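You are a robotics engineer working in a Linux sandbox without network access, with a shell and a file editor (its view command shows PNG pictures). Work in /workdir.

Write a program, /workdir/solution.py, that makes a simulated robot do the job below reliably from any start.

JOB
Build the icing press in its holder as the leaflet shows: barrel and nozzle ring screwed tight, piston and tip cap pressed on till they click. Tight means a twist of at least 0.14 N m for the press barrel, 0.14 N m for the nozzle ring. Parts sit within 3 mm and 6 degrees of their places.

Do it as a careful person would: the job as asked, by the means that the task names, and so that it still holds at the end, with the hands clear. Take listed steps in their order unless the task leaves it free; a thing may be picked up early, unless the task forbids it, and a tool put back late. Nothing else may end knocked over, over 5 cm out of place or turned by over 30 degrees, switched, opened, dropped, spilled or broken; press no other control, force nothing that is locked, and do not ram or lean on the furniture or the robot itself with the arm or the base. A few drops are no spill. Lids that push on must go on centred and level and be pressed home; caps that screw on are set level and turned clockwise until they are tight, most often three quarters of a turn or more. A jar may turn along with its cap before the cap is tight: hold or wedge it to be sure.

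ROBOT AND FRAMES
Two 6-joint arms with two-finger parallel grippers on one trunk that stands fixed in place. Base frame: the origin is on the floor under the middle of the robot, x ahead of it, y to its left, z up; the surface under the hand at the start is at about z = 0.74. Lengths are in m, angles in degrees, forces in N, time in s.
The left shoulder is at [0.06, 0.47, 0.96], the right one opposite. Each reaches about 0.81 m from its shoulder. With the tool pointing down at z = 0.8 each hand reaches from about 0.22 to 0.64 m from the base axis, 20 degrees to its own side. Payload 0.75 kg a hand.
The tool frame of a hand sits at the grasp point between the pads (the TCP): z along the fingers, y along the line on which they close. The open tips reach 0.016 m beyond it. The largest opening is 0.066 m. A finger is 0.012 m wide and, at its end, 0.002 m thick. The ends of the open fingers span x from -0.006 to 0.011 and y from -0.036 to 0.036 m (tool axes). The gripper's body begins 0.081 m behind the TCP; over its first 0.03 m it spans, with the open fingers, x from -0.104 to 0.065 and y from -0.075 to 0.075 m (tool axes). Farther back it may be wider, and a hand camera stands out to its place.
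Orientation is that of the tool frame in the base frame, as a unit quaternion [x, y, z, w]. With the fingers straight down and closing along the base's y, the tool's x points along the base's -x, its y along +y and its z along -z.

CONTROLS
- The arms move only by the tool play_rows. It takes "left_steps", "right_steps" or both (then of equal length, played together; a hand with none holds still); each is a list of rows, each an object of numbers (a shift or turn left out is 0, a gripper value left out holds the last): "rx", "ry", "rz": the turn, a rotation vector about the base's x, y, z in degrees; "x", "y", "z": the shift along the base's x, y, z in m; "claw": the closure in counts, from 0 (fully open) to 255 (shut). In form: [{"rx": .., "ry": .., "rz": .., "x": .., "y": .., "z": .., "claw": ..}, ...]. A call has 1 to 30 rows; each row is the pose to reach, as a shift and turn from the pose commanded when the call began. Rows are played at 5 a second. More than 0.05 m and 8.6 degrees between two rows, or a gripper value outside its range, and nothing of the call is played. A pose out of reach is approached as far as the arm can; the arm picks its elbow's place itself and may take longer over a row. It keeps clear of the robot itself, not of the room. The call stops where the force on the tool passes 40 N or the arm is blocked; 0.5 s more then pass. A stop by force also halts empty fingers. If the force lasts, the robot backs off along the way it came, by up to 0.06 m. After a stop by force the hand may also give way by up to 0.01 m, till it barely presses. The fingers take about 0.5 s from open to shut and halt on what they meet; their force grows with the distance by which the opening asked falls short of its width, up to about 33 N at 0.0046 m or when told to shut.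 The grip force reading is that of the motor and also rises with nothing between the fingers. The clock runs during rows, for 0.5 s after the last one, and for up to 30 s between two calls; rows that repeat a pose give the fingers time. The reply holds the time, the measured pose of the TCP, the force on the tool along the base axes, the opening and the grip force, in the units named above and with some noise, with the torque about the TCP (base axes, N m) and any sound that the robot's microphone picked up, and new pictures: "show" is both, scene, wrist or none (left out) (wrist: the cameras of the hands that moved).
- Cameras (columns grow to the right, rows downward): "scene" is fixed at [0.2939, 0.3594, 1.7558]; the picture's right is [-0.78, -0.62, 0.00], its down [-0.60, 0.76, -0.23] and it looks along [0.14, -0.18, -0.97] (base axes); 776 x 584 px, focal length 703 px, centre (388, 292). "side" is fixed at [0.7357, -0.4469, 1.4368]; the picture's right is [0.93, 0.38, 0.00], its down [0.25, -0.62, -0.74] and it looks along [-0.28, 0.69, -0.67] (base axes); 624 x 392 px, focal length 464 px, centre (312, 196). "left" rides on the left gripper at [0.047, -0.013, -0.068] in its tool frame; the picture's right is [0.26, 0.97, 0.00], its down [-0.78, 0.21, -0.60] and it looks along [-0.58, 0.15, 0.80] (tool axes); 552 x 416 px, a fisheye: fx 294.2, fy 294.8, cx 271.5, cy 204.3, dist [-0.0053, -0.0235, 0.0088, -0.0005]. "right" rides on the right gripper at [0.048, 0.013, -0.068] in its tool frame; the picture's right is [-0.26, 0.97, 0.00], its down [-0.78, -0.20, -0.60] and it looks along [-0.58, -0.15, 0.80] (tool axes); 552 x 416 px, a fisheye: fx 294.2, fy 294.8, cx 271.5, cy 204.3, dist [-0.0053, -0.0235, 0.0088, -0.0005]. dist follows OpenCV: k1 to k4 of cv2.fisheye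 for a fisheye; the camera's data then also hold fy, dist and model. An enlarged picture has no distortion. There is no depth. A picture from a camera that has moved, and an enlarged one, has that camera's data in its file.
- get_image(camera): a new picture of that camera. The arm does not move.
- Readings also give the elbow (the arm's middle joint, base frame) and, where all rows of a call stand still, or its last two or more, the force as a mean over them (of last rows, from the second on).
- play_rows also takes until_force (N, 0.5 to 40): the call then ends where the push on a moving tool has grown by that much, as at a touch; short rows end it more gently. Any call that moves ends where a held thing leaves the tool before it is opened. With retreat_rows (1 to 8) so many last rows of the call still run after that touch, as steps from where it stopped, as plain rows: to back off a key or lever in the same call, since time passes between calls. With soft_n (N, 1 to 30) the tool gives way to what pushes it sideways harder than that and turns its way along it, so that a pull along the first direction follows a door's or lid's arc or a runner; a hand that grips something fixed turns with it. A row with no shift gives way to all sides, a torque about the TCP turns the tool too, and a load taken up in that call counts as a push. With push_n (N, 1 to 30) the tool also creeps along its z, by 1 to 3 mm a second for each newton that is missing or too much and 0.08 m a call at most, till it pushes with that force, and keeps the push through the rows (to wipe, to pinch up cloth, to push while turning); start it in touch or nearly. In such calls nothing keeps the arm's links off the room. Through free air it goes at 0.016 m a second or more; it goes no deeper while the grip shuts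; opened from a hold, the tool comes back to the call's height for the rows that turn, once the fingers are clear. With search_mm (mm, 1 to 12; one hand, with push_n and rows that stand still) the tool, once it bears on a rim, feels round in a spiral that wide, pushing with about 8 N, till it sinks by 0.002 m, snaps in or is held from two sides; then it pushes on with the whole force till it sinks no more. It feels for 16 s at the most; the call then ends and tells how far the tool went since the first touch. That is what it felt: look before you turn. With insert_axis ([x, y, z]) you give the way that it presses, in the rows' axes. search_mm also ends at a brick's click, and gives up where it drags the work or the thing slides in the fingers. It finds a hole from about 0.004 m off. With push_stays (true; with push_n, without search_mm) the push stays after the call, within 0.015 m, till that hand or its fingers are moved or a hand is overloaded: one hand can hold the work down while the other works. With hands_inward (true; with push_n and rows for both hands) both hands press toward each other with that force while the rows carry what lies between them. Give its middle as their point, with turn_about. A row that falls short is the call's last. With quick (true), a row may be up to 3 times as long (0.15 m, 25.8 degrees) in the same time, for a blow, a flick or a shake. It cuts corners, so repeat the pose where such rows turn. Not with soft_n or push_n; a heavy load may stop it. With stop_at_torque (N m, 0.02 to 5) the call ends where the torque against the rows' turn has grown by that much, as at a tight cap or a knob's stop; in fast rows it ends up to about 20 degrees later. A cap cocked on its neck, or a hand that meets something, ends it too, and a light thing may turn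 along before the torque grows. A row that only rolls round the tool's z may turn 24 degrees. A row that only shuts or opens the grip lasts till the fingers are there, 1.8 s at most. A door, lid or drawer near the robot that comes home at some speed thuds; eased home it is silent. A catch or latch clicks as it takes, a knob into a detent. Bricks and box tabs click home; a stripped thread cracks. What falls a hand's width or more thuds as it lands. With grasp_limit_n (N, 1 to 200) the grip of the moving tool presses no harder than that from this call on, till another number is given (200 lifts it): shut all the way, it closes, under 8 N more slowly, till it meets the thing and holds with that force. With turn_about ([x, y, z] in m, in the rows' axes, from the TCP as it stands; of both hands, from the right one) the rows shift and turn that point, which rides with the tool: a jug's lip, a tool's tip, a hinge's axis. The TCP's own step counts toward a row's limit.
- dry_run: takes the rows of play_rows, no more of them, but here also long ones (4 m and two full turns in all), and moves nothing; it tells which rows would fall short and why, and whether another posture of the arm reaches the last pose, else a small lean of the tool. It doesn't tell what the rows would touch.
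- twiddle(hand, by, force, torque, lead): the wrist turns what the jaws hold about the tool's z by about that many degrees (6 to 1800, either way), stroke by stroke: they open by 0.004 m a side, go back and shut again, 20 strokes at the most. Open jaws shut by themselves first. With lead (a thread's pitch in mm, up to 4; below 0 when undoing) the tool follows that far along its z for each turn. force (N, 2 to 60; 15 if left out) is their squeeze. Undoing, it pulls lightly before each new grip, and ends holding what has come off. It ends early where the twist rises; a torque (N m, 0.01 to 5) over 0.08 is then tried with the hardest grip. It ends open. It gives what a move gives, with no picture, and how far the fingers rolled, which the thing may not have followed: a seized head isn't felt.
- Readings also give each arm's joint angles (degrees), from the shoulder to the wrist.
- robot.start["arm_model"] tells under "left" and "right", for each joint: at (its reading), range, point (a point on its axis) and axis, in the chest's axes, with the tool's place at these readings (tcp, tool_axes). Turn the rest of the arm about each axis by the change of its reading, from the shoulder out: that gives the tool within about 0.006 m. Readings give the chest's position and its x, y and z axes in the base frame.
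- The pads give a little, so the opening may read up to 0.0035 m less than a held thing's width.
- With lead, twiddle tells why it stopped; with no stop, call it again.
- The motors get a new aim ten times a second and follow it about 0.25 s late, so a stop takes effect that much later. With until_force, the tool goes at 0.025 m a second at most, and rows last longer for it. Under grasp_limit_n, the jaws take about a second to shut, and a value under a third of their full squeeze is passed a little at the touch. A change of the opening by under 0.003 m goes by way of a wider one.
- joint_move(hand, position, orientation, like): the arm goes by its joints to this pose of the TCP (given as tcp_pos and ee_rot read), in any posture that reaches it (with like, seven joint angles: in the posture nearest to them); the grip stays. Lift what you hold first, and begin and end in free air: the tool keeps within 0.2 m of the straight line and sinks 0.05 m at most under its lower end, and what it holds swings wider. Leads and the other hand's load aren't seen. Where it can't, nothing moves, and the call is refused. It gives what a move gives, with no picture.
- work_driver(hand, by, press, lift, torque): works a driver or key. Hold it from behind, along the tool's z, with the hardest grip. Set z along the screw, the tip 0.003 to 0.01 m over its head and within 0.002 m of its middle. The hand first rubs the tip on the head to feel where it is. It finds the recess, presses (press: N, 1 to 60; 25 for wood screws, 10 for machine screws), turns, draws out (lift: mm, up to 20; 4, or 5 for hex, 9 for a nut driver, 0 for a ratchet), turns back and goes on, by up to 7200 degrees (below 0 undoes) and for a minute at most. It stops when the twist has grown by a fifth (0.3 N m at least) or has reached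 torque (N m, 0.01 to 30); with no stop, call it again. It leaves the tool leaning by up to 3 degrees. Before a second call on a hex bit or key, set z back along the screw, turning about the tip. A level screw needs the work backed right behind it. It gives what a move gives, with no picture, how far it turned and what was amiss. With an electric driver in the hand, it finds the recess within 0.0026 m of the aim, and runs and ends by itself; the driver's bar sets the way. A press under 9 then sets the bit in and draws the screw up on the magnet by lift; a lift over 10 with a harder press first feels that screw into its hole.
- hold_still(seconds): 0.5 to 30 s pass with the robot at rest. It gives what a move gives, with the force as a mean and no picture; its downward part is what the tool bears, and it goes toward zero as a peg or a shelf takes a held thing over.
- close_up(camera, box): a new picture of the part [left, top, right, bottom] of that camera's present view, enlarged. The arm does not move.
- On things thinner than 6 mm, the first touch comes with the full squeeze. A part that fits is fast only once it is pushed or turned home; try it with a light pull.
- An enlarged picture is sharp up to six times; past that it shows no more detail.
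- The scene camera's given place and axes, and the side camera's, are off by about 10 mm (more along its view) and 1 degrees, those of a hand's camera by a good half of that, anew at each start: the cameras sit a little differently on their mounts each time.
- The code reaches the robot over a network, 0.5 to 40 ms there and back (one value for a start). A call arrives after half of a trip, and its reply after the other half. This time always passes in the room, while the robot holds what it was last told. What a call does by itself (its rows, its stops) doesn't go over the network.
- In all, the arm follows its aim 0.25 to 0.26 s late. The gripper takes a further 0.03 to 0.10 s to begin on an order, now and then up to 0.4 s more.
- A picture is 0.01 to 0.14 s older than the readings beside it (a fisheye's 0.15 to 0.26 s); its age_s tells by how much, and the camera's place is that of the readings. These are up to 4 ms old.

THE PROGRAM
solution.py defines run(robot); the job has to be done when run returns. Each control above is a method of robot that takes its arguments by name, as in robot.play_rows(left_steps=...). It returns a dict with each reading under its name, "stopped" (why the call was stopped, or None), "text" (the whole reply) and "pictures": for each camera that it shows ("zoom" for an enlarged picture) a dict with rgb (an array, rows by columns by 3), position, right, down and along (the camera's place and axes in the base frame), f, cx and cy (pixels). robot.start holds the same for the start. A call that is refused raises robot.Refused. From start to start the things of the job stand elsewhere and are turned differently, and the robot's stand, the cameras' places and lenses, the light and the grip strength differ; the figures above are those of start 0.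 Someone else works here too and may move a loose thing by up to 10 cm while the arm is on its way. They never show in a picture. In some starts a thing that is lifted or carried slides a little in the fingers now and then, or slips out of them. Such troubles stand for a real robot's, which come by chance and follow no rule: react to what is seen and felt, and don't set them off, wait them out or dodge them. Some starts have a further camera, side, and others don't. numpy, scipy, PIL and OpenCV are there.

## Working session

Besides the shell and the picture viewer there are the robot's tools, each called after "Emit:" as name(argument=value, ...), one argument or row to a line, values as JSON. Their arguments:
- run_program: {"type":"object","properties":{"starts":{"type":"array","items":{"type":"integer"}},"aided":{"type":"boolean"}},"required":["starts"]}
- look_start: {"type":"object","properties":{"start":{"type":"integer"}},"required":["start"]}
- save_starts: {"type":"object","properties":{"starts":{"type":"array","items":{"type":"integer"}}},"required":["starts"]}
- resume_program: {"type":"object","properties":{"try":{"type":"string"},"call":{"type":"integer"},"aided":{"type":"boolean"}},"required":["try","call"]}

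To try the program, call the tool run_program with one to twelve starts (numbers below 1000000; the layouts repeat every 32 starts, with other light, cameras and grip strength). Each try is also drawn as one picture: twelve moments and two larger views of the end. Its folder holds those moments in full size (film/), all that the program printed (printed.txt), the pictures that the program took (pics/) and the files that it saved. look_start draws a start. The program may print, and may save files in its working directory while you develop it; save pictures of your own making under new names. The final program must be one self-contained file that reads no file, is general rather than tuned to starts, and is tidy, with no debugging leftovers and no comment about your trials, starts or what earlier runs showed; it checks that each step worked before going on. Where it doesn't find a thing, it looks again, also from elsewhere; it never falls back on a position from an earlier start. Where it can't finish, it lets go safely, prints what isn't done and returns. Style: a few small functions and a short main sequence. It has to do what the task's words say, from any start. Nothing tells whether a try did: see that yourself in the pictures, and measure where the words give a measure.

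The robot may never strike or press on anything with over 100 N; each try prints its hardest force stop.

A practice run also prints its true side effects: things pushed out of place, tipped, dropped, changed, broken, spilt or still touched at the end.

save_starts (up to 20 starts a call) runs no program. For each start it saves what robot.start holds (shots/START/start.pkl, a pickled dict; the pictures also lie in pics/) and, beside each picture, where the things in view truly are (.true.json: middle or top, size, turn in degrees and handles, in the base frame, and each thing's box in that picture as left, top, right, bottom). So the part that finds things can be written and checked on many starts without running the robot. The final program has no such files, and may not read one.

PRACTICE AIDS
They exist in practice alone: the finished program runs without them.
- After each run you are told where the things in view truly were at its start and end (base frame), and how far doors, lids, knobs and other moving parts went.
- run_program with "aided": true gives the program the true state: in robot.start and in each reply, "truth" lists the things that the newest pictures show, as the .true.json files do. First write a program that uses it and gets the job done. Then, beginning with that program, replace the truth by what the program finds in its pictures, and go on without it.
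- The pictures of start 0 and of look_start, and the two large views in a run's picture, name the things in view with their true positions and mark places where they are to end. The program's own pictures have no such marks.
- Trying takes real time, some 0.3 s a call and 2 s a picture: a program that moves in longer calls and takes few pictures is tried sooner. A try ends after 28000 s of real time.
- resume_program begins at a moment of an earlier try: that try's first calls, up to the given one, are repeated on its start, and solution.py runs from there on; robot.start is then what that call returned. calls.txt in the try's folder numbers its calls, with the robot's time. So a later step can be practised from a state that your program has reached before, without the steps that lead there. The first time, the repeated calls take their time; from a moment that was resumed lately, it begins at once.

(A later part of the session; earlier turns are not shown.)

```bash
cd /workdir; cat src/e_bench.py src/f_plan.py
```

```text
# ---------------------------------------------------------------- what is where

class Bench:
    """The robot and what it knows about the things on the table."""

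    def __init__(self, robot):
        self.robot = robot
        self.arms = [Arm(robot, side) for side in ("left", "right")]
        self.things = {name: Frame(pose(), None, solids, name) for name, solids in SOLIDS.items()}
        self.clutter = [Frame(pose(), None, solids, name) for name, solids in CLUTTER.items()]
        self.holder = self.things["holder"]
        self.cameras = {name: Frame(camera_pose(robot.start["pictures"][name]))
                        for name in ("scene", "side") if name in robot.start["pictures"]}

    def known(self):
        return [thing for thing in self.things.values() if thing.home is not None]

    def held(self, arm):
        return [thing for thing in self.things.values() if thing.parent is arm.tool]

    def picture(self, name, camera):
        reply = self.robot.get_image(camera=name)
        return View(reply["pictures"][name], camera)

    def close_up(self, name, view, points, margin):
        """An enlarged view of these points and a margin (m) round them."""
        pixels = view.project(points)
        half = np.ptp(pixels, axis=0) / 2 + margin * view.scale(points).max()
        half = view.size * np.clip((half / view.size).max(), 1 / 12, 0.49)
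        middle = ((pixels.min(0) + pixels.max(0)) / 2).clip(half, view.size - half)
        frame = np.r_[middle - half, middle + half].astype(int).tolist()
        return View(self.robot.close_up(camera=name, box=frame)["pictures"]["zoom"], view.camera)

    def overview(self, name):
        """A picture from a fixed camera, whose pose is first brought in line with the things already known."""
        view = self.picture(name, self.cameras[name])
        if len(self.known()) > 3:
            slide_camera(view, view.camera, self.known(), (), 3 * DEG, 3 * MM, np.arange(-2, 3) * DEG)
            fit([view], self.known(), {view.camera: doubt(15, 1.5)}, (), (10, 6, 4))
        return view

    def leeway(self, thing):
        """How far a thing may be from where it is believed to be."""
        if thing is self.holder:
            return doubt((0.5, 0.5, 0.05), (0, 0, 0.4))
        if thing.rides_on(self.holder):
            return doubt((0.7, 0.7, 0.7), (0.7, 0.7, 1))
        return doubt(2.5, 5) if thing.parent else doubt((3, 3, 0.05), (0, 0, 3))

    def look(self, arm, *targets, doubts=None):
        """Fits the hand and all things to what the hand's camera shows, with a closer look at each target."""
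        arm.rest()
        things = self.known()
        wide = self.picture(arm.side, arm.camera)
        doubts = {arm.tool: arm.doubt()} | {thing: self.leeway(thing) for thing in things} | (doubts or {})
        believed = {frame: frame.local for frame in doubts}
        spread = np.sqrt(np.diag(doubts[arm.tool])) @ [1.5, 1.5, 1.5, 0.3, 0.3, 0.3]
        if spread > 0.8 * DEG:
            standing = [thing for thing in things if not thing.rides_on(arm.tool)]
            slide_camera(wide, arm.tool, standing, arm.hand, 2.5 * spread, 3 * MM, spread * np.linspace(-1.5, 1.5, 7))
            fit([wide], standing, {arm.tool: doubts[arm.tool]}, arm.hand, (12, 6), believed)
        views = [wide] + [self.close_up(arm.side, wide, corners(target), 5 * MM) for target in targets]
        fit([wide], things, doubts, arm.hand, (6, 3), believed)
        fit(views, things, doubts, arm.hand, (2, 1.2), believed)
        if sum(thing.seen > 0.5 for thing in things if not thing.parent):
            arm.learn()
        else:
            for frame in doubts:
                frame.local = believed[frame]
        return views


def corners(thing):
    return apply(thing.T, np.vstack([solid.corner for solid in thing.solids]))


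def find_mount(bench, arm):
    """Finds how the camera sits on the hand from where it sees the fingers."""
    view, given = bench.picture(arm.side, arm.camera), arm.camera.local
    edges = EdgeMap(view, 4)

    def match(shift):
        arm.camera.local = given @ pose(np.array(shift) * MM)
        return edges.slide([Trace(view, finger, arm.hand) for finger in arm.fingers], 7)[0]

    match(max((s for s in itertools.product(range(-12, 13, 4), repeat=3) if np.abs(s).sum() <= 24), key=match))
    fit([view], arm.fingers, {arm.camera: doubt((4, 4, 8), 0.4)}, arm.hand, (8, 6, 4, 3, 2, 1.5, 1), {arm.camera: given})


def facing(arm, bearing, distance, height, turn=0.0, tilt=0.0):
    """A pose of the tool, told as seen from the shoulder."""
    return (pose((*arm.shoulder[:2], height), (0, 0, bearing)) @ pose((distance, 0, 0), (0, 0, turn)) @ pitched(np.pi - tilt))


def parked(arm, outward=15 * DEG):
    return facing(arm, np.sign(arm.shoulder[1]) * outward, 0.22, 1.02)


# ---------------------------------------------------------------- choosing grasps and ways

TILTS = np.array([0, 12, 24, 34, 44, -12, -24, -34]) * DEG
TURNS = np.arange(24) * 15 * DEG
PALM = np.array([[-30, -77, -111, 45, 77, -81], [35, -33, -111, 74, 33, -64], [-106, -50, -160, 0, 50, -95],
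                 [-48, -48, -245, 48, 48, -111]]) * MM
FINGER = np.array([[-8, 0, -5, 14, 10, 16], [-17, 0, -28, 19, 20, -5], [-29, 0, -81, 33, 29, -28]]) * MM
FOREARM = np.array([[-50, -50, -50, 50, 50, 330]]) * MM
BASE_PLATE = np.array([(0.19, y, 0.8) for y in np.arange(-0.6, 0.6, 0.02)])
SPARE = 16 * MM


def grasp(part, tilt, turn):
    """The tool's pose in the frame of the part that it holds."""
    nip = TIP + [3.6 * MM * np.clip(tilt / (25 * DEG), -1, 1), 0, 0]
    return pose((0, 0, part.grip + 1.5 * MM * abs(np.sin(tilt))), (0, 0, turn)) @ pitched(np.pi - tilt) @ pose(-nip)


def obstacles(bench, but):
    points = np.vstack([BASE_PLATE] + [shrunk(thing, 2, (1, 0.75, 0.5)) for thing in bench.known() if thing not in but]
                       + [shrunk(thing, 1, np.linspace(0.05, 1, 9)) for thing in bench.clutter if thing.home is not None])
    return points[np.unique(np.rint(points / (8 * MM)), axis=0, return_index=True)[1]]


def shrunk(thing, axis, shares):
    """Points all over a thing: its edges, scaled along one axis by each share."""
    points = np.vstack([solid.corner[::2] for solid in thing.solids])
    return apply(thing.T, np.vstack([points * np.where(np.arange(3) == axis, share, 1) for share in shares]))


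def gap(boxes, points):
    """The least distance between boxes (rows of two opposite corners) and points."""
    beyond = np.maximum(boxes[:, None, :3] - points, points - boxes[:, None, 3:])
    return (norm(beyond.clip(0), axis=-1) + beyond.max(-1).clip(None, 0)).min(initial=1)


def room(arm, q, width, points, load=()):
    """How far the arm, and the points of a load in its hand, stay from the points and from the table."""
    T, fore = arm.true_pose(q), links(arm.shoulder + arm.error[8:11], q + arm.error[:6])[1]
    near = apply(inv(T), points[norm(points - apply(T, (0, 0, -0.1)), axis=1) < 0.25])
    gaps = [gap(PALM, near), gap(FINGER, np.c_[near[:, 0], abs(near[:, 1]) - width / 2, near[:, 2]]) + 5 * MM,
            gap(FOREARM, apply(inv(fore), points[points[:, 2] > TABLE + 0.06])),
            np.minimum(PALM[:, :3] * T[2, :3], PALM[:, 3:] * T[2, :3]).sum(1).min() + T[2, 3] - TABLE + 5 * MM]
    if len(load):
        gaps.append(gap(np.r_[load.min(0), load.max(0)][None], near))
    return min(gaps)


def strain(arm, T, width, points, rise):
    """What speaks against working with the tool at this pose and up to rise above it; over 100 rules it out."""
    low, high = arm.joints_for(T), arm.joints_for(up(rise) @ T)
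    margin = min((np.minimum(low, high) - LOWEST).min(), (HIGHEST - np.maximum(low, high)).min()) / DEG
    if margin < 0 or abs(high - low).max() > 60 * DEG:
        return 1000.0
    free = room(arm, low, width, points) / MM
    return (8 * np.exp(-margin / 5) + 8 * np.exp((20 * DEG - min(low[2], high[2], low[4])) / (12 * DEG))
            + 150 * np.exp(-max(free, -5) / 5) + abs(low[3]) + 0.5 * abs(low[5]))


def strains(arm, part, where, points, rise):
    """Strain for each tilt and turn of the grasp on a part that stands at this pose."""
    width = min(part.width + SPARE, OPEN)
    return np.array([[strain(arm, where @ grasp(part, tilt, turn), width, points, rise) + 3 * abs(tilt) for turn in TURNS]
                     for tilt in TILTS])


def best_grasp(part, taking, leaving):
    """Strain, tilt and turn of the best grasp, from the strains at both ends of a carry."""
    leaving = np.minimum(leaving, np.roll(leaving, len(TURNS) // 2, 1)) if part.name == "head" else leaving.min(1, keepdims=True)
    i, j = np.unravel_index((taking + leaving).argmin(), taking.shape)
    return (taking + leaving)[i, j], TILTS[i], TURNS[j]


def free_spots(points, radius):
    """A few places between the arms where there is room to put something down."""
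    grid = np.array([(x, y, TABLE) for x in np.arange(0.25, 0.53, 0.02) for y in np.arange(-0.2, 0.21, 0.02)])
    free = norm(grid[:, None, :2] - points[:, :2], axis=-1).min(1) - radius
    worth, spots = 2 * np.minimum(free, 0.06) - np.hypot(grid[:, 0] - 0.06, abs(grid[:, 1]) + 0.47), []
    for i in np.argsort(-worth):
        if free[i] > 0.015 and len(spots) < 6 and all(norm(grid[i] - spot) > 0.07 for spot in spots):
            spots.append(grid[i])
    return spots


def plan_carry(bench, thing, seat, rise):
    """Arm, grasp and goal of the next carry: the seat if one arm can do it all, else a spot for taking it anew."""
    part, points = PARTS[thing.name], obstacles(bench, [thing])
    taking = {arm: strains(arm, part, thing.T, points, 0.06) for arm in bench.arms}
    leaving = {arm: strains(arm, part, seat, points, rise) for arm in bench.arms}
    plans = [(*best_grasp(part, taking[arm], leaving[arm]), arm, None) for arm in bench.arms]
    first, second = (min(bench.arms, key=lambda arm: table[arm].min()) for table in (taking, leaving))
    if min(plan[0] for plan in plans) > 30:
        radius = norm((corners(thing) - thing.place)[:, :2], axis=1).max()
        for spot in free_spots(points, radius):
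            there = {arm: strains(arm, part, pose(spot), points, 0.06) for arm in {first, second}}
            for k in range(len(TURNS) // 2 if thing.name == "head" else 1):
                cost, tilt, turn = best_grasp(part, taking[first], np.roll(there[first], -k, 1))
                cost += 15 + best_grasp(part, np.roll(there[second], -k, 1), leaving[second])[0]
                plans.append((cost, tilt, turn, first, pose(spot, (0, 0, TURNS[k]))))
    cost, tilt, turn, arm, spot = min(plans, key=lambda plan: plan[0])
    if cost > 200:
        raise Setback(f"no arm can bring the {thing.name} to its place")
    return arm, grasp(part, tilt, turn), spot


def best_heading(bench, arm, thing, goal, rise):
    """The turn about the upright at which the held thing is best brought to the goal."""
    points, held = obstacles(bench, [thing]), inv(thing.local)
    return min((0, np.pi) if thing.name == "head" else TURNS,
               key=lambda turn: strain(arm, goal @ yawed(turn) @ held, min(arm.width + SPARE, OPEN), points, rise))


def plan_strokes(bench, thing):
    """Arm, tilt, first heading and sweep of the clockwise strokes that turn a thing most easily."""
    part, points, plans = PARTS[thing.name], obstacles(bench, [thing]), []
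    for arm in bench.arms:
        for tilt, row in zip(TILTS, strains(arm, part, pose(thing.place), points, 0.06)):
            for first in np.flatnonzero(row < 60):
                costs = row[first - np.arange(len(row))]
                for count in range(2, np.r_[costs < 60, False].argmin()):
                    plans.append((np.mean(costs[:count + 1] ** 2) ** 0.5 + 100 / count + 15 * abs(tilt), arm, tilt, TURNS[first], TURNS[count]))
    if not plans:
        raise Setback(f"no arm can turn the {thing.name}")
    return min(plans, key=lambda plan: plan[0])[1:]


def travel(bench, arm, goal):
    """Takes the tool up, across and down to a pose, high enough to clear everything."""
    held = bench.held(arm)
    points, load = obstacles(bench, held), apply(inv(arm.tool.T), corners(held[0])) if held else ()

    def above(T, height):
        return arm.joints_for(up(height - T[2, 3]) @ T).clip(LOWEST, HIGHEST)

    def merit(height):
        way = np.linspace(above(arm.tool.T, height), above(goal, height), 20)
        return min(0.035, *(room(arm, q, arm.width, points, load) for q in way)) - 0.02 * height

    lowest = max(arm.tool.place[2], goal[2, 3])
    height = max(np.arange(lowest, max(1.12, lowest + 0.01), 0.03), key=merit)
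    arm.glide([above(arm.tool.T, z) for z in np.linspace(arm.tool.place[2], height, 4)[1:]]
              + [above(goal, z) for z in np.linspace(height, goal[2, 3], 4)])


def park(bench, arm, outward=15 * DEG):
    if norm(arm.tool.place - parked(arm, outward)[:3, 3]) > 0.06:
        travel(bench, arm, parked(arm, outward))


def stand_off(bench, arm, T, target):
    """This pose of the tool, drawn back and lifted over the parts if the camera would look past the target from there."""
    def aside(T):
        return unit(apply(inv(T @ arm.camera.local), target))[1] < -np.sin(27 * DEG)

    if aside(T):
        lowest = min(apply(T, point)[2] for point in [TIP] + [thing.local[:3, 3] for thing in bench.held(arm)])
        T = up(max(TABLE + 0.125 - lowest, 0)) @ T
    back = pose(-0.01 * unit((T @ arm.camera.local)[:3, 2] * [1, 1, 0]))
    while aside(T) and strain(arm, back @ T, 0, BASE_PLATE, 0) < 100:
        T = back @ T
    return T
```

```bash
cd /workdir; cat src/g_survey.py src/h_steps.py; cat dev/hooks.py
```

```text
# ---------------------------------------------------------------- finding things

# In the order of searching: tint, fineness of the outline (mm), the turns to try (degrees), and the stretch of x to search.
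SOUGHT = {"leaflet": ("white", 8, range(-40, 41, 4), (0.6, 1.0)), "biscuit tin": ("white", 6, [0], (0.3, 0.9)),
          "cake tin": ("dark", 5, [0], (0.3, 0.9)), "holder": ("grey", 3.5, range(0, 180, 6), None),
          "head": ("white", 3, range(0, 180, 8), None), "barrel": ("teal", 2, [0], None), "plunger": ("teal", 2, [0], None),
          "ring": ("white", 1.5, [0], None), "piston": ("white", 1.5, [0], None), "seal": ("red", 1.5, [0], None),
          "cap": ("yellow", 1.5, [0], None), "nozzle": ("grey", 1.5, [0], None)}


def table_grid(step, xs=(0.2, 0.8), ys=(-0.45, 0.68)):
    return np.array([(x, y, TABLE) for x in np.arange(xs[0] + step / 2, xs[1], step) for y in np.arange(ys[0] + step / 2, ys[1], step)])


def tints(view):
    """Where the picture has each of the things' colours, judged against the table's grey."""
    pixels, lab = view.project(table_grid(0.02, (0.28, 0.66), (-0.25, 0.55))), cv2.GaussianBlur(view.lab, (0, 0), 0.8)
    columns, rows = pixels[view.shows(pixels)].astype(int).T
    grey = np.median(lab[rows, columns], 0)
    light, red, yellow = np.moveaxis((lab - grey) / (grey[0] + 16), -1, 0)
    masks = {"white": (light > 0.45) & (yellow < 0.4), "dark": light < -0.15, "teal": red < -0.15, "red": red > 0.35,
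             "yellow": yellow > 0.7, "grey": light < 0.3}
    return {tint: cv2.dilate(mask.astype(np.uint8), np.ones((7, 7))) for tint, mask in masks.items()}


def blot(mask, view, points, margin):
    """Clears from the mask what these points cover, and a margin (m) round it."""
    hull = cv2.convexHull(view.project(points).clip(-3000, 3000).astype(np.int32))
    cv2.fillConvexPoly(mask, hull, 0)
    cv2.polylines(mask, [hull], True, 0, 1 + int(2 * margin * view.scale(points).mean()))


def candidates(view, thing, mask):
    """The poses on the table at which a thing's outline matches the masked picture best."""
    _, grain, turns, xs = SOUGHT[thing.name]
    step = np.clip(3 * grain * MM * (view.camera.place[2] - TABLE) / HEIGHT[thing.name], 0.03, 0.15)
    places = table_grid(step, xs, (-0.6, 0.85)) if xs else table_grid(step)
    starts = [pose(place, (0, 0, turn * DEG)) for place in places for turn in turns]
    found = []
    for score, T in slide_body(view, thing, starts, 0.7 * step, grain * MM, mask):
        if len(found) < 5 and score > 0.09 and all(norm((T - other)[:3, 3]) > 0.02 for other in found):
            around = np.ones_like(mask)
            blot(around, view, corners(Frame(T, None, thing.solids)), 0)
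            found += [T] * (cv2.mean(mask, 1 - around)[0] > 0.55)
    return found


def confirm(bench, camera, view, thing, T):
    """Fits a thing to a closer picture of this place. Tells whether it is there."""
    grain, riders = SOUGHT[thing.name][1], [other for other in bench.known() if other.rides_on(thing)]
    thing.put(T)
    closer = view if thing in bench.clutter else bench.close_up(camera, view, corners(thing), 10 * MM)
    reaches = np.geomspace(4 * grain, grain if thing in bench.clutter else 2, 4)
    fit([closer], [thing], {thing: doubt((4 * grain, 4 * grain, 12), (0.5, 0.5, 5))}, riders, reaches)
    thing.put(upright(pose(view.on_level(view.project(thing.place), TABLE) - thing.place) @ thing.T))
    return thing.seen > 0.6


def spot(bench, camera, view, sought):
    """Finds what it can of the sought things in a camera's view, and gives the rest."""
    masks, free, missed = tints(view), np.ones(view.size[::-1], np.uint8), []
    for arm in bench.arms:
        if arm.side == camera:
            for piece in arm.hand:
                blot(free, view, corners(piece), MM)
        else:
            _, fore, tool = links(arm.shoulder, arm.q)
            for limb in itertools.pairwise([arm.shoulder - [0, 0, 0.2], arm.shoulder, fore[:3, 3], apply(fore, (0, 0, FORE)), tool[:3, 3]]):
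                blot(free, view, np.array(limb), 0.03)
    for thing in bench.known() + bench.clutter:
        if thing.home is not None and not any(thing.rides_on(other) for other in sought):
            blot(free, view, corners(thing), 5 * MM)
    for thing in sorted(sought, key=lambda thing: list(SOUGHT).index(thing.name)):
        before = thing.T
        if any(confirm(bench, camera, view, thing, T) for T in candidates(view, thing, free * masks[SOUGHT[thing.name][0]])):
            thing.home = thing.T
            blot(free, view, np.vstack([corners(other) for other in [thing, *bench.known()] if other.rides_on(thing)]), 5 * MM)
        else:
            thing.put(before)
            missed.append(thing)
    return missed


def lookouts(bench, arm):
    """A few poses from which the hand's camera overlooks the table."""
    way = np.mean([thing.place for thing in bench.known() for _ in thing.solids], 0) - arm.shoulder
    bearing, distance = np.arctan2(way[1], way[0]), norm(way[:2])
    return [facing(arm, bearing + swing * DEG, np.clip(distance - short, 0.25, 0.5), height, turn * DEG, tilt * DEG)
            for swing, short, height, turn, tilt in ((0, 0.22, 1.02, 0, 0), (-14, 0.16, 0.98, 40, 0), (14, 0.2, 0.97, -45, 15))]


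def survey(bench, needed):
    """Finds everything that stands on the table anew, looking from ever other places while a needed thing is missing.

    An arm that has not yet looked over the table does so too, and thereby learns its errors before it goes near anything.
    """
    sought = [thing for thing in bench.things.values() if not thing.parent] + [thing for thing in bench.clutter if thing.home is None]
    for camera, outward in itertools.product(bench.cameras, (15 * DEG, -60 * DEG)):
        if set(needed) & set(sought):
            for arm in bench.arms:
                park(bench, arm, outward)
            sought = spot(bench, camera, bench.overview(camera), sought)
    for arm in bench.arms:
        park(bench, arm)
    for arm in bench.arms[::-1]:
        if bench.known() and (set(needed) & set(sought) or not arm.error.any()):
            for lookout in lookouts(bench, arm):
                arm.glide([arm.joints_for(lookout)])
                sought = spot(bench, arm.side, bench.look(arm, bench.known()[0])[0], sought)
            park(bench, arm)
    if set(needed) & set(sought):
        raise Setback("not found: " + ", ".join(thing.name for thing in needed if thing in sought))


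# ---------------------------------------------------------------- handling

THREAD, PITCH = 6 * MM, 3 * MM
TIGHT, SNUG = 0.36, 0.22
NUDGES = np.vstack([[0, 0, 0], round_axis(0.75 * MM * np.sqrt(np.arange(12)), 0, 2.4 * np.arange(12))])


def slide_to(arm, goal, step=8 * MM, within=1.2 * MM):
    """Takes the tool straight up or down to the pose, in short corrected steps."""
    height = arm.tool.place[2] - goal[2, 3]
    for rest in np.linspace(height, 0, 2 + int(abs(height) / step))[1:]:
        arm.settle(up(rest) @ goal, within, 4)


def behold(bench, arm, thing, *others, doubts=None):
    """Looks at a thing, and a little round about if it is not just where it is believed to be."""
    believed = thing.local
    wide = bench.look(arm, thing, *others, doubts=doubts)[0]
    if thing.seen < 0.55:
        first, thing.local = (thing.seen, thing.local), believed
        if thing.parent:
            fit([wide], [thing], {thing: doubt(6, 12)}, [*arm.hand, *bench.known()], (12, 9, 6, 4))
        else:
            for _, T in slide_body(wide, thing, [thing.T], 25 * MM, 1.5 * MM, None, arm.hand):
                thing.put(T)
        bench.look(arm, thing, *others, doubts=doubts)
        thing.seen, thing.local = max(first, (thing.seen, thing.local), key=lambda result: result[0])
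    if thing.seen < 0.4:
        raise Setback(f"the {thing.name} is not where it should be")


def headroom(bench, thing):
    """How far the fingertips have to rise from a grip on the thing to be over all that stands there."""
    there = [other for other in bench.things.values() if norm((other.place - thing.place)[:2]) < 15 * MM]
    return max(corners(other)[:, 2].max() for other in there) - thing.place[2] - PARTS[thing.name].grip


def reach_round(bench, arm, thing, hold):
    """Brings the open fingers down round a thing; hold gives the tool's pose from where the thing is seen."""
    for other in bench.arms:
        if other is not arm:
            park(bench, other)
    arm.point, over = TIP, headroom(bench, thing)
    arm.open(PARTS[thing.name].width + SPARE)
    travel(bench, arm, stand_off(bench, arm, up(over + 45 * MM) @ hold(), thing.place))
    behold(bench, arm, thing)
    travel(bench, arm, up(over + 18 * MM) @ hold())
    arm.settle(up(over + 15 * MM) @ hold(), 2 * MM)
    behold(bench, arm, thing)
    slide_to(arm, up(2 * MM) @ hold())


def grip(arm, thing, goal, force):
    arm.settle(goal, 0.7 * MM)
    arm.rest(255, rows=3, grasp_limit_n=force)
    if not -4.5 * MM < arm.width - PARTS[thing.name].width < 3 * MM:
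        raise Setback(f"the fingers have not got the {thing.name}")


def take(bench, arm, thing, hold):
    """Picks a thing up."""
    reach_round(bench, arm, thing, lambda: thing.T @ hold)
    grip(arm, thing, thing.T @ hold, 20)
    thing.home = thing.home if thing.parent else thing.T
    thing.put(thing.T, arm.tool)
    slide_to(arm, up(30 * MM) @ arm.tool.T, 16 * MM, 3 * MM)
    behold(bench, arm, thing)


def lower(arm, goal, force):
    """Lets the held thing down in line with the tool's goal till it bears the force or clicks. Tells whether it clicked."""
    height, push = -arm.miss(goal)[0][2], 0.0
    while push < force + 10 and height > -8 * MM:
        arm.glide([arm.joints_for(up(height - (1 if push else 2.5) * MM) @ goal)], arm.push_for([0, 0, -push]))
        shift, turn = arm.miss(goal)
        arm.correct(shift * [1, 1, 0], turn)
        sunk, height = height + shift[2], -shift[2]
        if arm.clicked():
            return True
        if arm.force[2] > force and sunk < 0.5 * MM:
            break
        push = push + 2 + push / 8 if arm.force[2] > 3 or sunk < 0.3 * MM else 0.0
    return False


def bring(bench, arm, thing, seat, entry, fastening=None):
    """Carries the held thing over the seat, lines it up just above where it enters, and lets it down, nudging it if it catches."""
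    heading = yawed(best_heading(bench, arm, thing, upright(seat.T), entry + 25 * MM))
    base = [seat.parent] if seat.parent else []

    def goal(height, nudge=(0, 0, 0)):
        arm.point = thing.local[:3, 3]
        return pose(nudge) @ up(height) @ upright(seat.T) @ heading @ inv(thing.local)

    travel(bench, arm, stand_off(bench, arm, goal(entry + 25 * MM), seat.place))
    behold(bench, arm, thing, *base)
    travel(bench, arm, goal(entry + 14 * MM))
    arm.settle(goal(entry + 8 * MM), 1.5 * MM)
    behold(bench, arm, thing, *base)
    for count, nudge in enumerate(NUDGES):
        arm.settle(goal(entry + 2 * MM, nudge))
        clicked = lower(arm, goal(0, nudge), (15 if fastening == "press" else 5) + count / 2)
        arm.relax()
        behold(bench, arm, thing)
        entry = thing.place[2] - seat.place[2]
        if clicked if fastening == "press" else entry < 2 * MM + THREAD * (fastening == "screw"):
            return
        arm.settle(up(3 * MM) @ arm.tool.T, 1.5 * MM, 3)
    raise Setback(f"the {thing.name} does not go home")


def let_go(bench, arm, thing, base):
    thing.put(thing.T, base)
    arm.point = TIP
    arm.open(PARTS[thing.name].width + SPARE)
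    slide_to(arm, up(headroom(bench, thing) + 15 * MM) @ arm.tool.T, within=2 * MM)
    behold(bench, arm, thing, doubts={thing: doubt((2, 2, 3), 3)})


def sits(thing, above=0.0):
    """Whether a part was last seen centred and level on its seat, or up to so far above it."""
    part = PARTS[thing.name]
    return bool(thing.parent and thing.parent.name == part.base and norm(thing.local[:2, 3]) < 2.8 * MM
                and -2.8 * MM < thing.local[2, 3] - part.seat < 2 * MM + above and thing.local[2, 2] > np.cos(5 * DEG))


def fetch(bench, part):
    """Brings a part onto its seat, by way of the table if need be."""
    thing, base = bench.things[part.name], bench.things[part.base]
    seat = Frame(up(part.seat), base)
    built = [other for other in bench.known() if other.parent and other is not thing]
    entry = max([5 * MM] + [other.place[2] + HEIGHT[other.name] - seat.place[2] for other in built])
    for _ in range(3):
        arm, hold, place = plan_carry(bench, thing, upright(seat.T), entry + 25 * MM)
        take(bench, arm, thing, hold)
        if place is None:
            bring(bench, arm, thing, seat, entry, part.fastening)
            return let_go(bench, arm, thing, base)
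        put_down(bench, arm, thing, place)


def put_down(bench, arm, thing, place):
    bring(bench, arm, thing, Frame(place), 0)
    thing.put(up(TABLE - thing.place[2]) @ upright(thing.T))
    let_go(bench, arm, thing, None)


def stroke(arm, start, axis, sweep):
    """Turns the tool clockwise from its start round an upright axis, bearing lightly on the work. Tells whether that is tight."""
    turn, snug, tight = 0.0, 0, 0
    arm.point = apply(inv(start), (*axis[:2], apply(start, TIP)[2]))
    while turn < sweep:
        turn = min(turn + (1.5 if tight else 5 if arm.twisting() > 0.15 else 12) * DEG, sweep)
        goal = pose(axis, (0, 0, -turn)) @ pose(-axis) @ start
        goal[2, 3] = arm.tool.place[2] - 0.3 * MM
        arm.glide([arm.joints_for(goal)], arm.push_for([0, 0, -4]))
        shift, lean = arm.miss(goal)
        arm.correct(shift * [1, 1, 0], lean * [1, 1, 0])
        snug, tight = (snug + 1) * (arm.twisting() > SNUG), (tight + 1) * (arm.twisting() > TIGHT)
        if tight > 1 or snug > 7:
            return True
    return False


def screw(bench, part):
    """Turns a part that sits on its thread, stroke by stroke, till it is down and tight."""
    thing = bench.things[part.name]
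    arm, tilt, first, sweep = plan_strokes(bench, thing)

    def hold(turn=first):
        return pose(apply(thing.T, (0, 0, part.grip))) @ up(-part.grip) @ grasp(part, tilt, turn)

    reach_round(bench, arm, thing, hold)
    for _ in range(2 + int(1000 * DEG / sweep)):
        grip(arm, thing, hold(), 30)
        tight = stroke(arm, hold(), thing.place, sweep)
        arm.relax()
        arm.open(part.width + SPARE)
        thing.local[2, 3] = max(thing.local[2, 3] - PITCH * sweep / (2 * np.pi), part.seat)
        behold(bench, arm, thing, doubts={thing: doubt((1, 1, 2), 1)})
        if tight and sits(thing, -0.8 * MM):
            return let_go(bench, arm, thing, thing.parent)
        back = (twist(hold() @ inv(arm.tool.T))[5] + 5 * DEG) % (2 * np.pi)
        for turn in np.linspace(first - back, first, 2 + int(back * (0.5 + 10 * abs(tilt))))[1:]:
            arm.settle(hold(turn), 2 * MM, 2)
    raise Setback(f"the {part.name} does not get tight")


def withdraw(bench, arm):
    """Puts back what the hand still holds, and takes it clear of the work."""
    arm.relax()
    for thing in bench.held(arm):
        try:
            behold(bench, arm, thing)
            put_down(bench, arm, thing, thing.home)
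        except Setback:
            thing.put(thing.home)
    arm.open(arm.width + SPARE)
    park(bench, arm)


def mount(bench, part):
    """Does one step of the leaflet, starting it afresh after a setback."""
    thing, thread = bench.things[part.name], THREAD * (part.fastening == "screw")
    for _ in range(5):
        try:
            if not sits(thing, thread):
                fetch(bench, part)
            if thread and sits(thing, thread):
                screw(bench, part)
            if sits(thing):
                return
        except Setback as setback:
            print(f"{setback}; trying again")
            for arm in bench.arms:
                withdraw(bench, arm)
            if thing.seen < 0.4:
                thing.put(thing.home)
            survey(bench, [thing, bench.holder])
    raise Setback(f"the {part.name} could not be fitted")


def get_ready(bench):
    for arm in bench.arms:
        arm.reset_aim(arm.joints_for(parked(arm)))
        arm.rest()
        find_mount(bench, arm)
    survey(bench, bench.things.values())


def run(robot):
    bench, to_do = Bench(robot), list(PARTS)
    try:
        get_ready(bench)
        while to_do:
            mount(bench, PARTS[to_do[0]])
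            print(f"{to_do.pop(0)}: fitted")
    except (Setback, robot.Refused) as trouble:
        print(f"{trouble}; not done: {', '.join(to_do)}")
    for arm in bench.arms:
        with contextlib.suppress(Setback, robot.Refused):
            withdraw(bench, arm)

# ---- development hooks
import time as _t, pickle as _pk, os as _os
_LOG=open('log.txt','w',buffering=1); _T0=_t.time(); _S=dict(n=0,calls=0,truth={},t=0)
np.set_printoptions(formatter={'float':lambda x:f'{x:.1f}'},linewidth=250)
NAMES={'press leaflet':'leaflet','press holder':'holder','plunger':'plunger','winged press head':'head','piston':'piston','piston seal':'seal','press barrel':'barrel','star nozzle':'nozzle','nozzle ring':'ring','tip cap':'cap'}
def log(*a): print(f"[{_S['calls']} {_S['t']:.0f}s r{_t.time()-_T0:.0f}]",*a,file=_LOG)
def mmdeg(T): return twist(T)/np.r_[[MM]*3,[DEG]*3]
def lean(T): return np.r_[T[:3,3]/MM,T[:2,2]/DEG]
def draw(view,bodies,others=(),size=460):
    tr=[Trace(view,b,[*bodies,*others]) for b in bodies]; tr=[t.measure(1.2*MM) for t in tr if len(t.points)>3]
    k=size/view.size.max()
    im=cv2.warpAffine(view.rgb,np.array([[k,0,0],[0,k,0]]),(size,size),flags=cv2.INTER_CUBIC)
    for t in tr:
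        g,b=t.misfit(.2*MM)
        for u,ok in zip(t.pixels,b>.5): cv2.circle(im,tuple(np.rint(u*k*16).astype(int).tolist()),14,(0,255,0) if ok else (255,0,255),-1,cv2.LINE_AA,4)
    return im
class Spy:
    def __init__(s,r): s._r=r; s.start=r.start; s.Refused=r.Refused; s.note(r.start)
    def note(s,o):
        for t in o.get('truth') or []: _S['truth'][NAMES.get(t['name'],t['name'])]=t
        _S['t']=o.get('time_s',_S['t'])
        x={k:v for k,v in o.items() if not k.startswith(('left','right','chest')) and k not in('text','time_s','truth','pictures','arm_model') and v}
        if x: log('REPLY',x)
    def __getattr__(s,n):
        def f(**k):
            o=getattr(s._r,n)(**k); _S['calls']+=1; s.note(o); return o
        return f
def _wrap(owner,name,after):
    g=owner if isinstance(owner,dict) else None
    if g is not None and name not in g: return
    f=g[name] if g is not None else getattr(owner,name)
    def w(*a,**k):
        r=f(*a,**k); after(r,*a,**k); return r
    if g is not None: g[name]=w
    else: setattr(owner,name,w)
def _tr(th):
    t=_S['truth'].get(th.name);h=_S['truth'].get('holder')
    return f" TRUE {(np.array(t['centre'][:2])-h['centre'][:2])/MM} z{(t['foot_top_z'][0]-TABLE)/MM:.0f} tilt{t['tilt']}" if t and h else ''
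def _look(views,b,arm,*targets,**k):
    _S['n']+=1; o=pose(-b.holder.place)
    log(f"look{_S['n']}",arm.side[0],f'w{arm.width/MM:.1f}',' | '.join(f"{t.name} {t.seen:.2f}/{t.in_sight} {lean(o@t.T)}"+(f" inhand {lean(t.local)}" if t.parent is arm.tool else '')+_tr(t) for t in targets),' '.join(f'{t.name[:3]}{t.seen:.1f}' for t in b.things.values() if t.in_sight>25 and t.seen<.5))
    if views:
        _os.makedirs('dbg',exist_ok=True)
        cv2.imwrite(f"dbg/{_S['n']}.jpg",np.hstack([draw(v,[*b.things.values(),*arm.fingers],arm.hand) for v in views])[...,::-1])
_wrap(Bench,'look',_look)
G=globals()
_wrap(G,'calibrate',lambda r,b,a:log('calib',a.side,a.error[:6]/DEG,a.error[6:8],a.error[8:14]/MM,a.error[14:]/DEG))
_wrap(G,'find_mount',lambda r,b,a:log('mount',a.side,mmdeg(a.camera.local),[float(round(f.seen,2)) for f in a.fingers]))
_wrap(G,'plan_carry',lambda r,b,t,*a:log('PLAN',t.name,r[0].side,f'tilt {np.degrees(np.arcsin(-r[1][2,0])):.0f}',r[0].joints_for(t.T@r[1])/DEG,None if r[2] is None else mmdeg(r[2])))
_wrap(G,'lower',lambda r,a,g,*x,**k:log(f'lowered',r,-a.miss(g)[0]/MM,a.force))
_wrap(G,'stroke',lambda r,a,*x,**k:log(f'stroke',r,f'{a.twisting():.2f}',a.force))
_wrap(G,'plan_strokes',lambda r,b,t:log('STROKES',t.name,r[0].side,np.array(r[1:])/DEG))
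def _frames(b): return {**b.things,**{c.name:c for c in b.clutter},**b.cameras,**{a.side:a.tool for a in b.arms},**{a.side+'cam':a.camera for a in b.arms}}
def checkpoint(b,tag):
    fr=_frames(b);nm={id(f):n for n,f in fr.items()}
    st=dict(fr={n:(f.local,nm.get(id(f.parent)),f.home) for n,f in fr.items()},truth=_S['truth'],calls=_S['calls'],
            arms=[{k:v for k,v in vars(a).items() if isinstance(v,(np.ndarray,float))} for a in b.arms])
    _pk.dump(st,open(f"ck/{_S['calls']}.pkl",'wb'))
    if tag: log('CHECKPOINT',tag)
_os.makedirs('ck',exist_ok=True)
def restore(robot,path):
    st=_pk.load(open(path,'rb'));sp=Spy(robot);real=sp.start;sp.start=_pk.load(open(f"/workdir/shots/{int(path.split('_start')[1].split('/')[0])%32}/start.pkl",'rb'));b=Bench(sp);fr=_frames(b)
    for n,(T,p,*h) in st['fr'].items(): fr[n].local,fr[n].parent,fr[n].home=T,fr.get(p),(h or [T])[0]
    _S['truth']=st['truth'];_S['calls']=st['calls'];r=sp.hold_still(seconds=.5)
    for a,v in zip(b.arms,st['arms']): vars(a).update(v);a.read(r);a.meant=a.q if a.meant is None else a.meant
    return b
_wrap(G,'mount',lambda r,b,p:checkpoint(b,p.name))
_wrap(Bench,'look',lambda r,b,*a,**k:checkpoint(b,None))
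_wrap(G,'confirm',lambda r,b,c,v,t,T:log('confirm',c,t.name,r,f'{t.seen:.2f}/{t.in_sight}',t.place[:2]/MM,(_S['truth'].get(t.name) or {}).get('centre')))
_wrap(G,'survey',lambda r,b,n:[log('calib',a.side,a.error[:6]/DEG,a.error[6:8],a.error[8:14]/MM,a.error[14:]/DEG) for a in b.arms])
_wrap(Setback,'__init__',lambda r,s,m:log('SETBACK',m))
_PL=open('plays.txt','w',buffering=1)
_wrap(Arm,'play',lambda r,a,*x,**k:print(_S['calls'],int(a.side=='right'),*np.r_[a.aim/DEG,a.q/DEG,a.force,a.torque,a.width/MM,a.reply[a.side+'_grasp_force'],a.tool.place/MM,a.twisting()].round(3),file=_PL))
import traceback as _tb
_run=run
def run(robot):
    try: _run(Spy(robot))
    except Exception: log('CRASH',_tb.format_exc(limit=-4))
    log('END')
def carry_on(robot,path,first=None):
    try:
        b=restore(robot,'/workdir/runs/'+path);names=list(PARTS)
        if first: first(b)
        for n in names[max([0]+[i for i,n in enumerate(names) if b.things[n].parent]):]:
            if not sits(b.things[n]): mount(b,PARTS[n])
        for a in b.arms: withdraw(b,a)
    except Exception: log('CRASH',_tb.format_exc(limit=-4))
    log('END')
```

```bash
cd /workdir; cat dev/ll.py dev/n1.py dev/x5.py dev/x4.py; ls runs/024_start14; ls runs/024_start14/pics | head -20; ls runs/024_start14/pics | wc -l; ls runs/024_start14/ck | sort -n | tr '\n' ' '
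```

```text
from dbg import *
exec(load());exec(DRAW)
import os
def load_pic(f):
    d=json.load(open(f));d['rgb']=np.ascontiguousarray(cv2.imread(f[:-5]+'.png')[...,::-1]);return d
def load_look(run,call,side=None):
    class R: start=pickle.load(open(f"/workdir/shots/{int(run.split('_start')[1])%32}/start.pkl",'rb'))
    b=Bench(R);st=pickle.load(open(f'/workdir/runs/{run}/ck/{call}.pkl','rb'))
    fr={**b.things,**{c.name:c for c in b.clutter},**b.cameras,**{a.side:a.tool for a in b.arms},**{a.side+'cam':a.camera for a in b.arms}}
    for n,(T,p,h) in st['fr'].items():
        if n in fr: fr[n].local,fr[n].parent,fr[n].home=T,fr.get(p),h
    b.done=st.get('done',[])
    for a,v in zip(b.arms,st['arms']):
        vars(a).update(v)
        for f,s in zip(a.fingers,(1,-1)): f.local=pose((0,s*a.width/2,0))
    pics=[];k=call
    while True:
        f=[x for x in glob.glob(f'/workdir/runs/{run}/pics/{k:03}_*.json') if 'true' not in x]
        if not f: return b,None,[]
        pics.insert(0,load_pic(f[0]));k-=1
        if 'zoom' not in f[0]: break
    arm=b.arms['right' in f[0]]
    return b,arm,[View(p,arm.camera) for p in pics]
from ll import *
print(sorted(os.listdir('runs/024_start14/pics'))[-3:],open(glob.glob('runs/024_start14/pics/*zoom.json')[0]).read())
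ims=[]
for run,c in (('024_start14',573),('024_start14',669),('024_start14',678),('024_start14',695)):
    b,a,V=load_look(run,c);t=b.things['nozzle'];ims.append(draw(V[1],[t],a.hand,size=470,gain=1.8))
mont(ims,'view/a.png',4)
def run(robot):
  try:
    b=restore(robot,'/workdir/runs/024_start14/ck/706.pkl');a=b.arms[0];th=b.things['nozzle'];base=b.things['barrel'];seat=Frame(up(102*MM),base)
    H=upright(th.T);H[:3,3]=0
    def goal(h,n=(0,0),t=0):
        a.point=th.local[:3,3];return pose(seat.place+np.r_[n,h]*MM)@H@yawed(t*DEG)@inv(th.local)
    def st(): return f"{(th.place-seat.place)/MM}F{a.force[2]:.0f}"
    for n in [(0,0),(1.2,0),(-1.2,0),(0,1.2),(0,-1.2),(2,0),(-2,0),(0,2),(0,-2)]:
        a.settle(goal(10),1.5*MM);b.look(a,th,base);a.settle(goal(5.5,n));o=[st()]
        for k in range(6):
            a.bear(goal(0,n),1*MM,1);o.append(st())
            if a.force[2]>2.5: break
        o.append('|')
        for t in (12,24,12,0,-12,-24,-12,0):
            a.bear(goal(0,n,t),1*MM,2);o.append(st())
            if th.place[2]-seat.place[2]<1.2*MM: break
        log(n,*o);a.relax();b.look(a,th);a.settle(up(8*MM)@a.tool.T,2*MM,3)
  except Exception: log(_tb.format_exc(limit=-2))
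def run(robot): carry_on(robot,'021_start14/ck558.pkl')
calls.txt
ck
dbg
film
film.png
log.txt
pics
plays.txt
printed.txt
solution.py
1001_left.json
1001_left.png
1002_zoom.json
1002_zoom.png
1018_left.json
1018_left.png
1019_zoom.json
1019_zoom.png
1029_left.json
1029_left.png
1030_zoom.json
1030_zoom.png
1036_scene.json
1036_scene.png
1037_zoom.json
1037_zoom.png
1038_zoom.json
1038_zoom.png
1039_zoom.json
1039_zoom.png
410
568.pkl 573.pkl 596.pkl 600.pkl 607.pkl 623.pkl 638.pkl 648.pkl 651.pkl 669.pkl 672.pkl 678.pkl 695.pkl 700.pkl 706.pkl 716.pkl 729.pkl 751.pkl 759.pkl 780.pkl 797.pkl 810.pkl 830.pkl 849.pkl 872.pkl 885.pkl 907.pkl 929.pkl 934.pkl 938.pkl 945.pkl 962.pkl 973.pkl 989.pkl 994.pkl 1013.pkl 1018.pkl 1025.pkl 1042.pkl 1056.pkl 1076.pkl 1096.pkl 1118.pkl 1128.pkl 1148.pkl 1166.pkl 1189.pkl 1206.pkl 1219.pkl 1234.pkl 1246.pkl 1252.pkl 1256.pkl 1264.pkl 1273.pkl 1284.pkl 1300.pkl 1305.pkl 1334.pkl 1339.pkl 1346.pkl 1360.pkl 1368.pkl 1392.pkl 1403.pkl 1408.pkl 1413.pkl 1432.pkl 1437.pkl 1443.pkl 1460.pkl 1472.pkl 1487.pkl 1500.pkl 1519.pkl 1534.pkl 1558.pkl 1574.pkl 1592.pkl 1613.pkl 1627.pkl 1642.pkl 1662.pkl 1667.pkl 1671.pkl 1676.pkl 1684.pkl 1695.pkl 
```

```bash
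cd /workdir; ls runs/024_start14/pics | grep json | sort -n | head -20 | tr '\n' ' '; echo; sed -n 555,580p runs/024_start14/calls.txt | cut -c1-120; head -5 runs/024_start14/calls.txt | cut -c1-200; head -8 runs/024_start14/log.txt | cut -c1-250; grep -n "^ *140[0-9]\|^ *139[0-9]" runs/024_start14/calls.txt | cut -c1-100
```

```text
606_zoom.json 616_right.json 617_zoom.json 621_right.json 622_zoom.json 644_right.json 645_zoom.json 648_right.json 649_zoom.json 656_right.json 657_zoom.json 672_right.json 673_zoom.json 687_right.json 688_zoom.json 698_left.json 699_zoom.json 701_left.json 702_zoom.json 711_scene.json 
555 542.2 s play_rows
556 542.9 s play_rows
557 542.9 s get_image
558 543.0 s close_up
559 544.0 s hold_still
560 552.5 s play_rows
561 556.6 s play_rows
562 557.9 s play_rows
563 564.6 s play_rows
564 571.1 s play_rows
565 575.0 s play_rows
566 575.7 s play_rows
567 575.7 s get_image
568 576.0 s close_up
569 578.9 s play_rows
570 579.6 s play_rows
571 580.3 s play_rows
572 580.3 s get_image
573 580.4 s close_up
574 581.2 s play_rows
575 582.0 s play_rows
576 582.9 s play_rows
577 583.6 s play_rows
578 584.3 s play_rows
579 585.0 s play_rows
580 585.7 s play_rows
1 1.3 s joint_move
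2 3.4 s joint_move
3 3.4 s get_image
4 3.4 s get_image
5 4.1 s play_rows
[559 544s r4] PLAN nozzle right tilt 12 [36.4 69.0 43.5 -0.4 54.6 -8.2] [270.0 -0.0 740.0 0.0 0.0 0.0]
[568 576s r30] look1 r w44.8 nozzle 0.69/204 [179.6 -299.8 -0.1 0.0 -0.0] TRUE [179.0 -303.0] z0 tilt0 
[573 580s r36] look2 r w44.8 nozzle 0.78/194 [179.5 -300.9 -0.1 -0.0 0.0] TRUE [179.0 -303.0] z0 tilt0 
[596 596s r55] look3 r w27.7 nozzle 0.84/166 [179.6 -300.7 29.9 0.0 0.1] inhand [7.0 0.6 20.6 -12.0 -0.0] TRUE [179.0 -303.0] z30 tilt0 
[600 603s r68] look4 r w27.7 nozzle 0.88/166 [-104.9 -179.5 27.0 3.0 -1.5] inhand [6.7 -0.0 19.9 -8.6 0.4] TRUE [-104.0 -181.0] z27 tilt0 
[607 609s r79] look5 r w27.7 nozzle 0.85/166 [-104.5 -180.8 7.2 -0.1 -0.0] inhand [6.7 0.0 19.7 -8.4 0.3] TRUE [-104.0 -182.0] z6 tilt4 
[619 618s r94] lowered False [-0.2 0.1 -0.1] [-1.7 -4.7 5.2]
[623 619s r98] look6 r w27.7 nozzle 0.69/170 [-106.2 -179.4 -0.2 3.5 -1.3] inhand [5.5 -0.1 19.7 -4.7 0.4] TRUE [-104.0 -181.0] z0 tilt0 
1390:1390 1276.4 s play_rows
1391:1391 1276.4 s get_image
1392:1392 1276.5 s close_up
1393:1393 1278.2 s play_rows
1394:1394 1278.9 s play_rows
1395:1395 1279.6 s play_rows
1396:1396 1280.3 s play_rows
1397:1397 1281.1 s play_rows
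1398:1398 1281.8 s play_rows
1399:1399 1282.5 s play_rows
1400:1400 1283.2 s play_rows
1401:1401 1283.9 s play_rows
1402:1402 1283.9 s get_image
1403:1403 1283.9 s close_up
1404:1404 1286.5 s play_rows
1405:1405 1289.7 s play_rows
1406:1406 1290.4 s play_rows
1407:1407 1290.4 s get_image
1408:1408 1290.4 s close_up
1409:1409 1292.9 s play_rows
```

```bash
cd /workdir; ls runs/024_start14/pics | grep json | sort -n | tail -12 | tr '\n' ' '; echo; grep -v play_rows runs/024_start14/calls.txt | tail -12; ls runs/024_start14/pics | grep json | sort -n | wc -l;  awk '$1>559' runs/024_start14/calls.txt | grep -c "get_image\|close_up"; ls runs/024_start14/pics | grep json | sort -n | tr '\n' ' ' | sed 's/.json//g'; echo;  awk '$1>559' runs/024_start14/calls.txt | grep "get_image\|close_up" | awk '{printf "%s ",$1}'
```

```text
1736_zoom.json 1740_left.json 1741_zoom.json 1748_left.json 1749_zoom.json 1759_left.json 1760_zoom.json 1766_scene.json 1767_zoom.json 1768_zoom.json 1769_zoom.json 1770_zoom.json 
1671 1473.0 s close_up
1675 1477.1 s get_image
1676 1477.1 s close_up
1683 1481.6 s get_image
1684 1481.6 s close_up
1694 1489.0 s get_image
1695 1489.0 s close_up
1701 1505.9 s get_image
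1702 1508.7 s close_up
1703 1509.1 s close_up
1704 1509.5 s close_up
1705 1510.0 s close_up
205
204
606_zoom 616_right 617_zoom 621_right 622_zoom 644_right 645_zoom 648_right 649_zoom 656_right 657_zoom 672_right 673_zoom 687_right 688_zoom 698_left 699_zoom 701_left 702_zoom 711_scene 712_zoom 713_zoom 714_zoom 715_zoom 720_left 721_zoom 723_left 724_zoom 729_left 730_zoom 747_left 748_zoom 751_left 752_zoom 753_zoom 757_left 758_zoom 759_zoom 768_left 769_zoom 781_left 782_zoom 804_left 805_zoom 812_left 813_zoom 833_left 834_zoom 850_left 851_zoom 864_left 865_zoom 884_left 885_zoom 903_left 904_zoom 927_left 928_zoom 940_left 941_zoom 962_left 963_zoom 984_left 985_zoom 989_left 990_zoom 994_left 995_zoom 1001_left 1002_zoom 1018_left 1019_zoom 1029_left 1030_zoom 1036_scene 1037_zoom 1038_zoom 1039_zoom 1040_zoom 1045_left 1046_zoom 1050_left 1051_zoom 1069_left 1070_zoom 1073_left 1074_zoom 1075_zoom 1081_left 1082_zoom 1083_zoom 1099_left 1100_zoom 1113_left 1114_zoom 1133_left 1134_zoom 1153_left 1154_zoom 1176_left 1177_zoom 1186_left 1187_zoom 1206_left 1207_zoom 1224_left 1225_zoom 1248_left 1249_zoom 1265_left 1266_zoom 1278_left 1279_zoom 1293_left 1294_zoom 1305_left 1306_zoom 1311_left 1312_zoom 1315_left 1316_zoom 1324_left 1325_zoom 1333_left 1334_zoom 1344_left 1345_zoom 1351_scene 1352_zoom 1353_zoom 1354_zoom 1355_zoom 1360_left 1361_zoom 1365_left 1366_zoom 1394_left 1395_zoom 1398_left 1399_zoom 1400_zoom 1405_left 1406_zoom 1407_zoom 1421_left 1422_zoom 1429_left 1430_zoom 1453_left 1454_zoom 1464_left 1465_zoom 1469_left 1470_zoom 1474_left 1475_zoom 1493_left 1494_zoom 1497_left 1498_zoom 1499_zoom 1503_left 1504_zoom 1505_zoom 1522_left 1523_zoom 1534_left 1535_zoom 1549_left 1550_zoom 1562_left 1563_zoom 1581_left 1582_zoom 1596_left 1597_zoom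 1621_left 1622_zoom 1637_left 1638_zoom 1655_left 1656_zoom 1676_left 1677_zoom 1690_left 1691_zoom 1705_left 1706_zoom 1726_left 1727_zoom 1731_left 1732_zoom 1735_left 1736_zoom 1740_left 1741_zoom 1748_left 1749_zoom 1759_left 1760_zoom 1766_scene 1767_zoom 1768_zoom 1769_zoom 1770_zoom 
567 568 572 573 595 596 599 600 606 607 622 623 637 638 647 648 650 651 659 660 661 662 663 668 669 671 672 677 678 694 695 698 699 700 704 705 706 715 716 728 729 750 751 758 759 779 780 796 797 809 810 829 830 848 849 871 872 884 885 906 907 928 929 933 934 937 938 944 945 961 962 972 973 979 980 981 982 983 988 989 993 994 1012 1013 1016 1017 1018 1023 1024 1025 1041 1042 1055 1056 1075 1076 1095 1096 1117 1118 1127 1128 1147 1148 1165 1166 1188 1189 1205 1206 1218 1219 1233 1234 1245 1246 1251 1252 1255 1256 1263 1264 1272 1273 1283 1284 1290 1291 1292 1293 1294 1299 1300 1304 1305 1333 1334 1337 1338 1339 1344 1345 1346 1359 1360 1367 1368 1391 1392 1402 1403 1407 1408 1412 1413 1431 1432 1435 1436 1437 1441 1442 1443 1459 1460 1471 1472 1486 1487 1499 1500 1518 1519 1533 1534 1557 1558 1573 1574 1591 1592 1612 1613 1626 1627 1641 1642 1661 1662 1666 1667 1670 1671 1675 1676 1683 1684 1694 1695 1701 1702 1703 1704 1705 
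```

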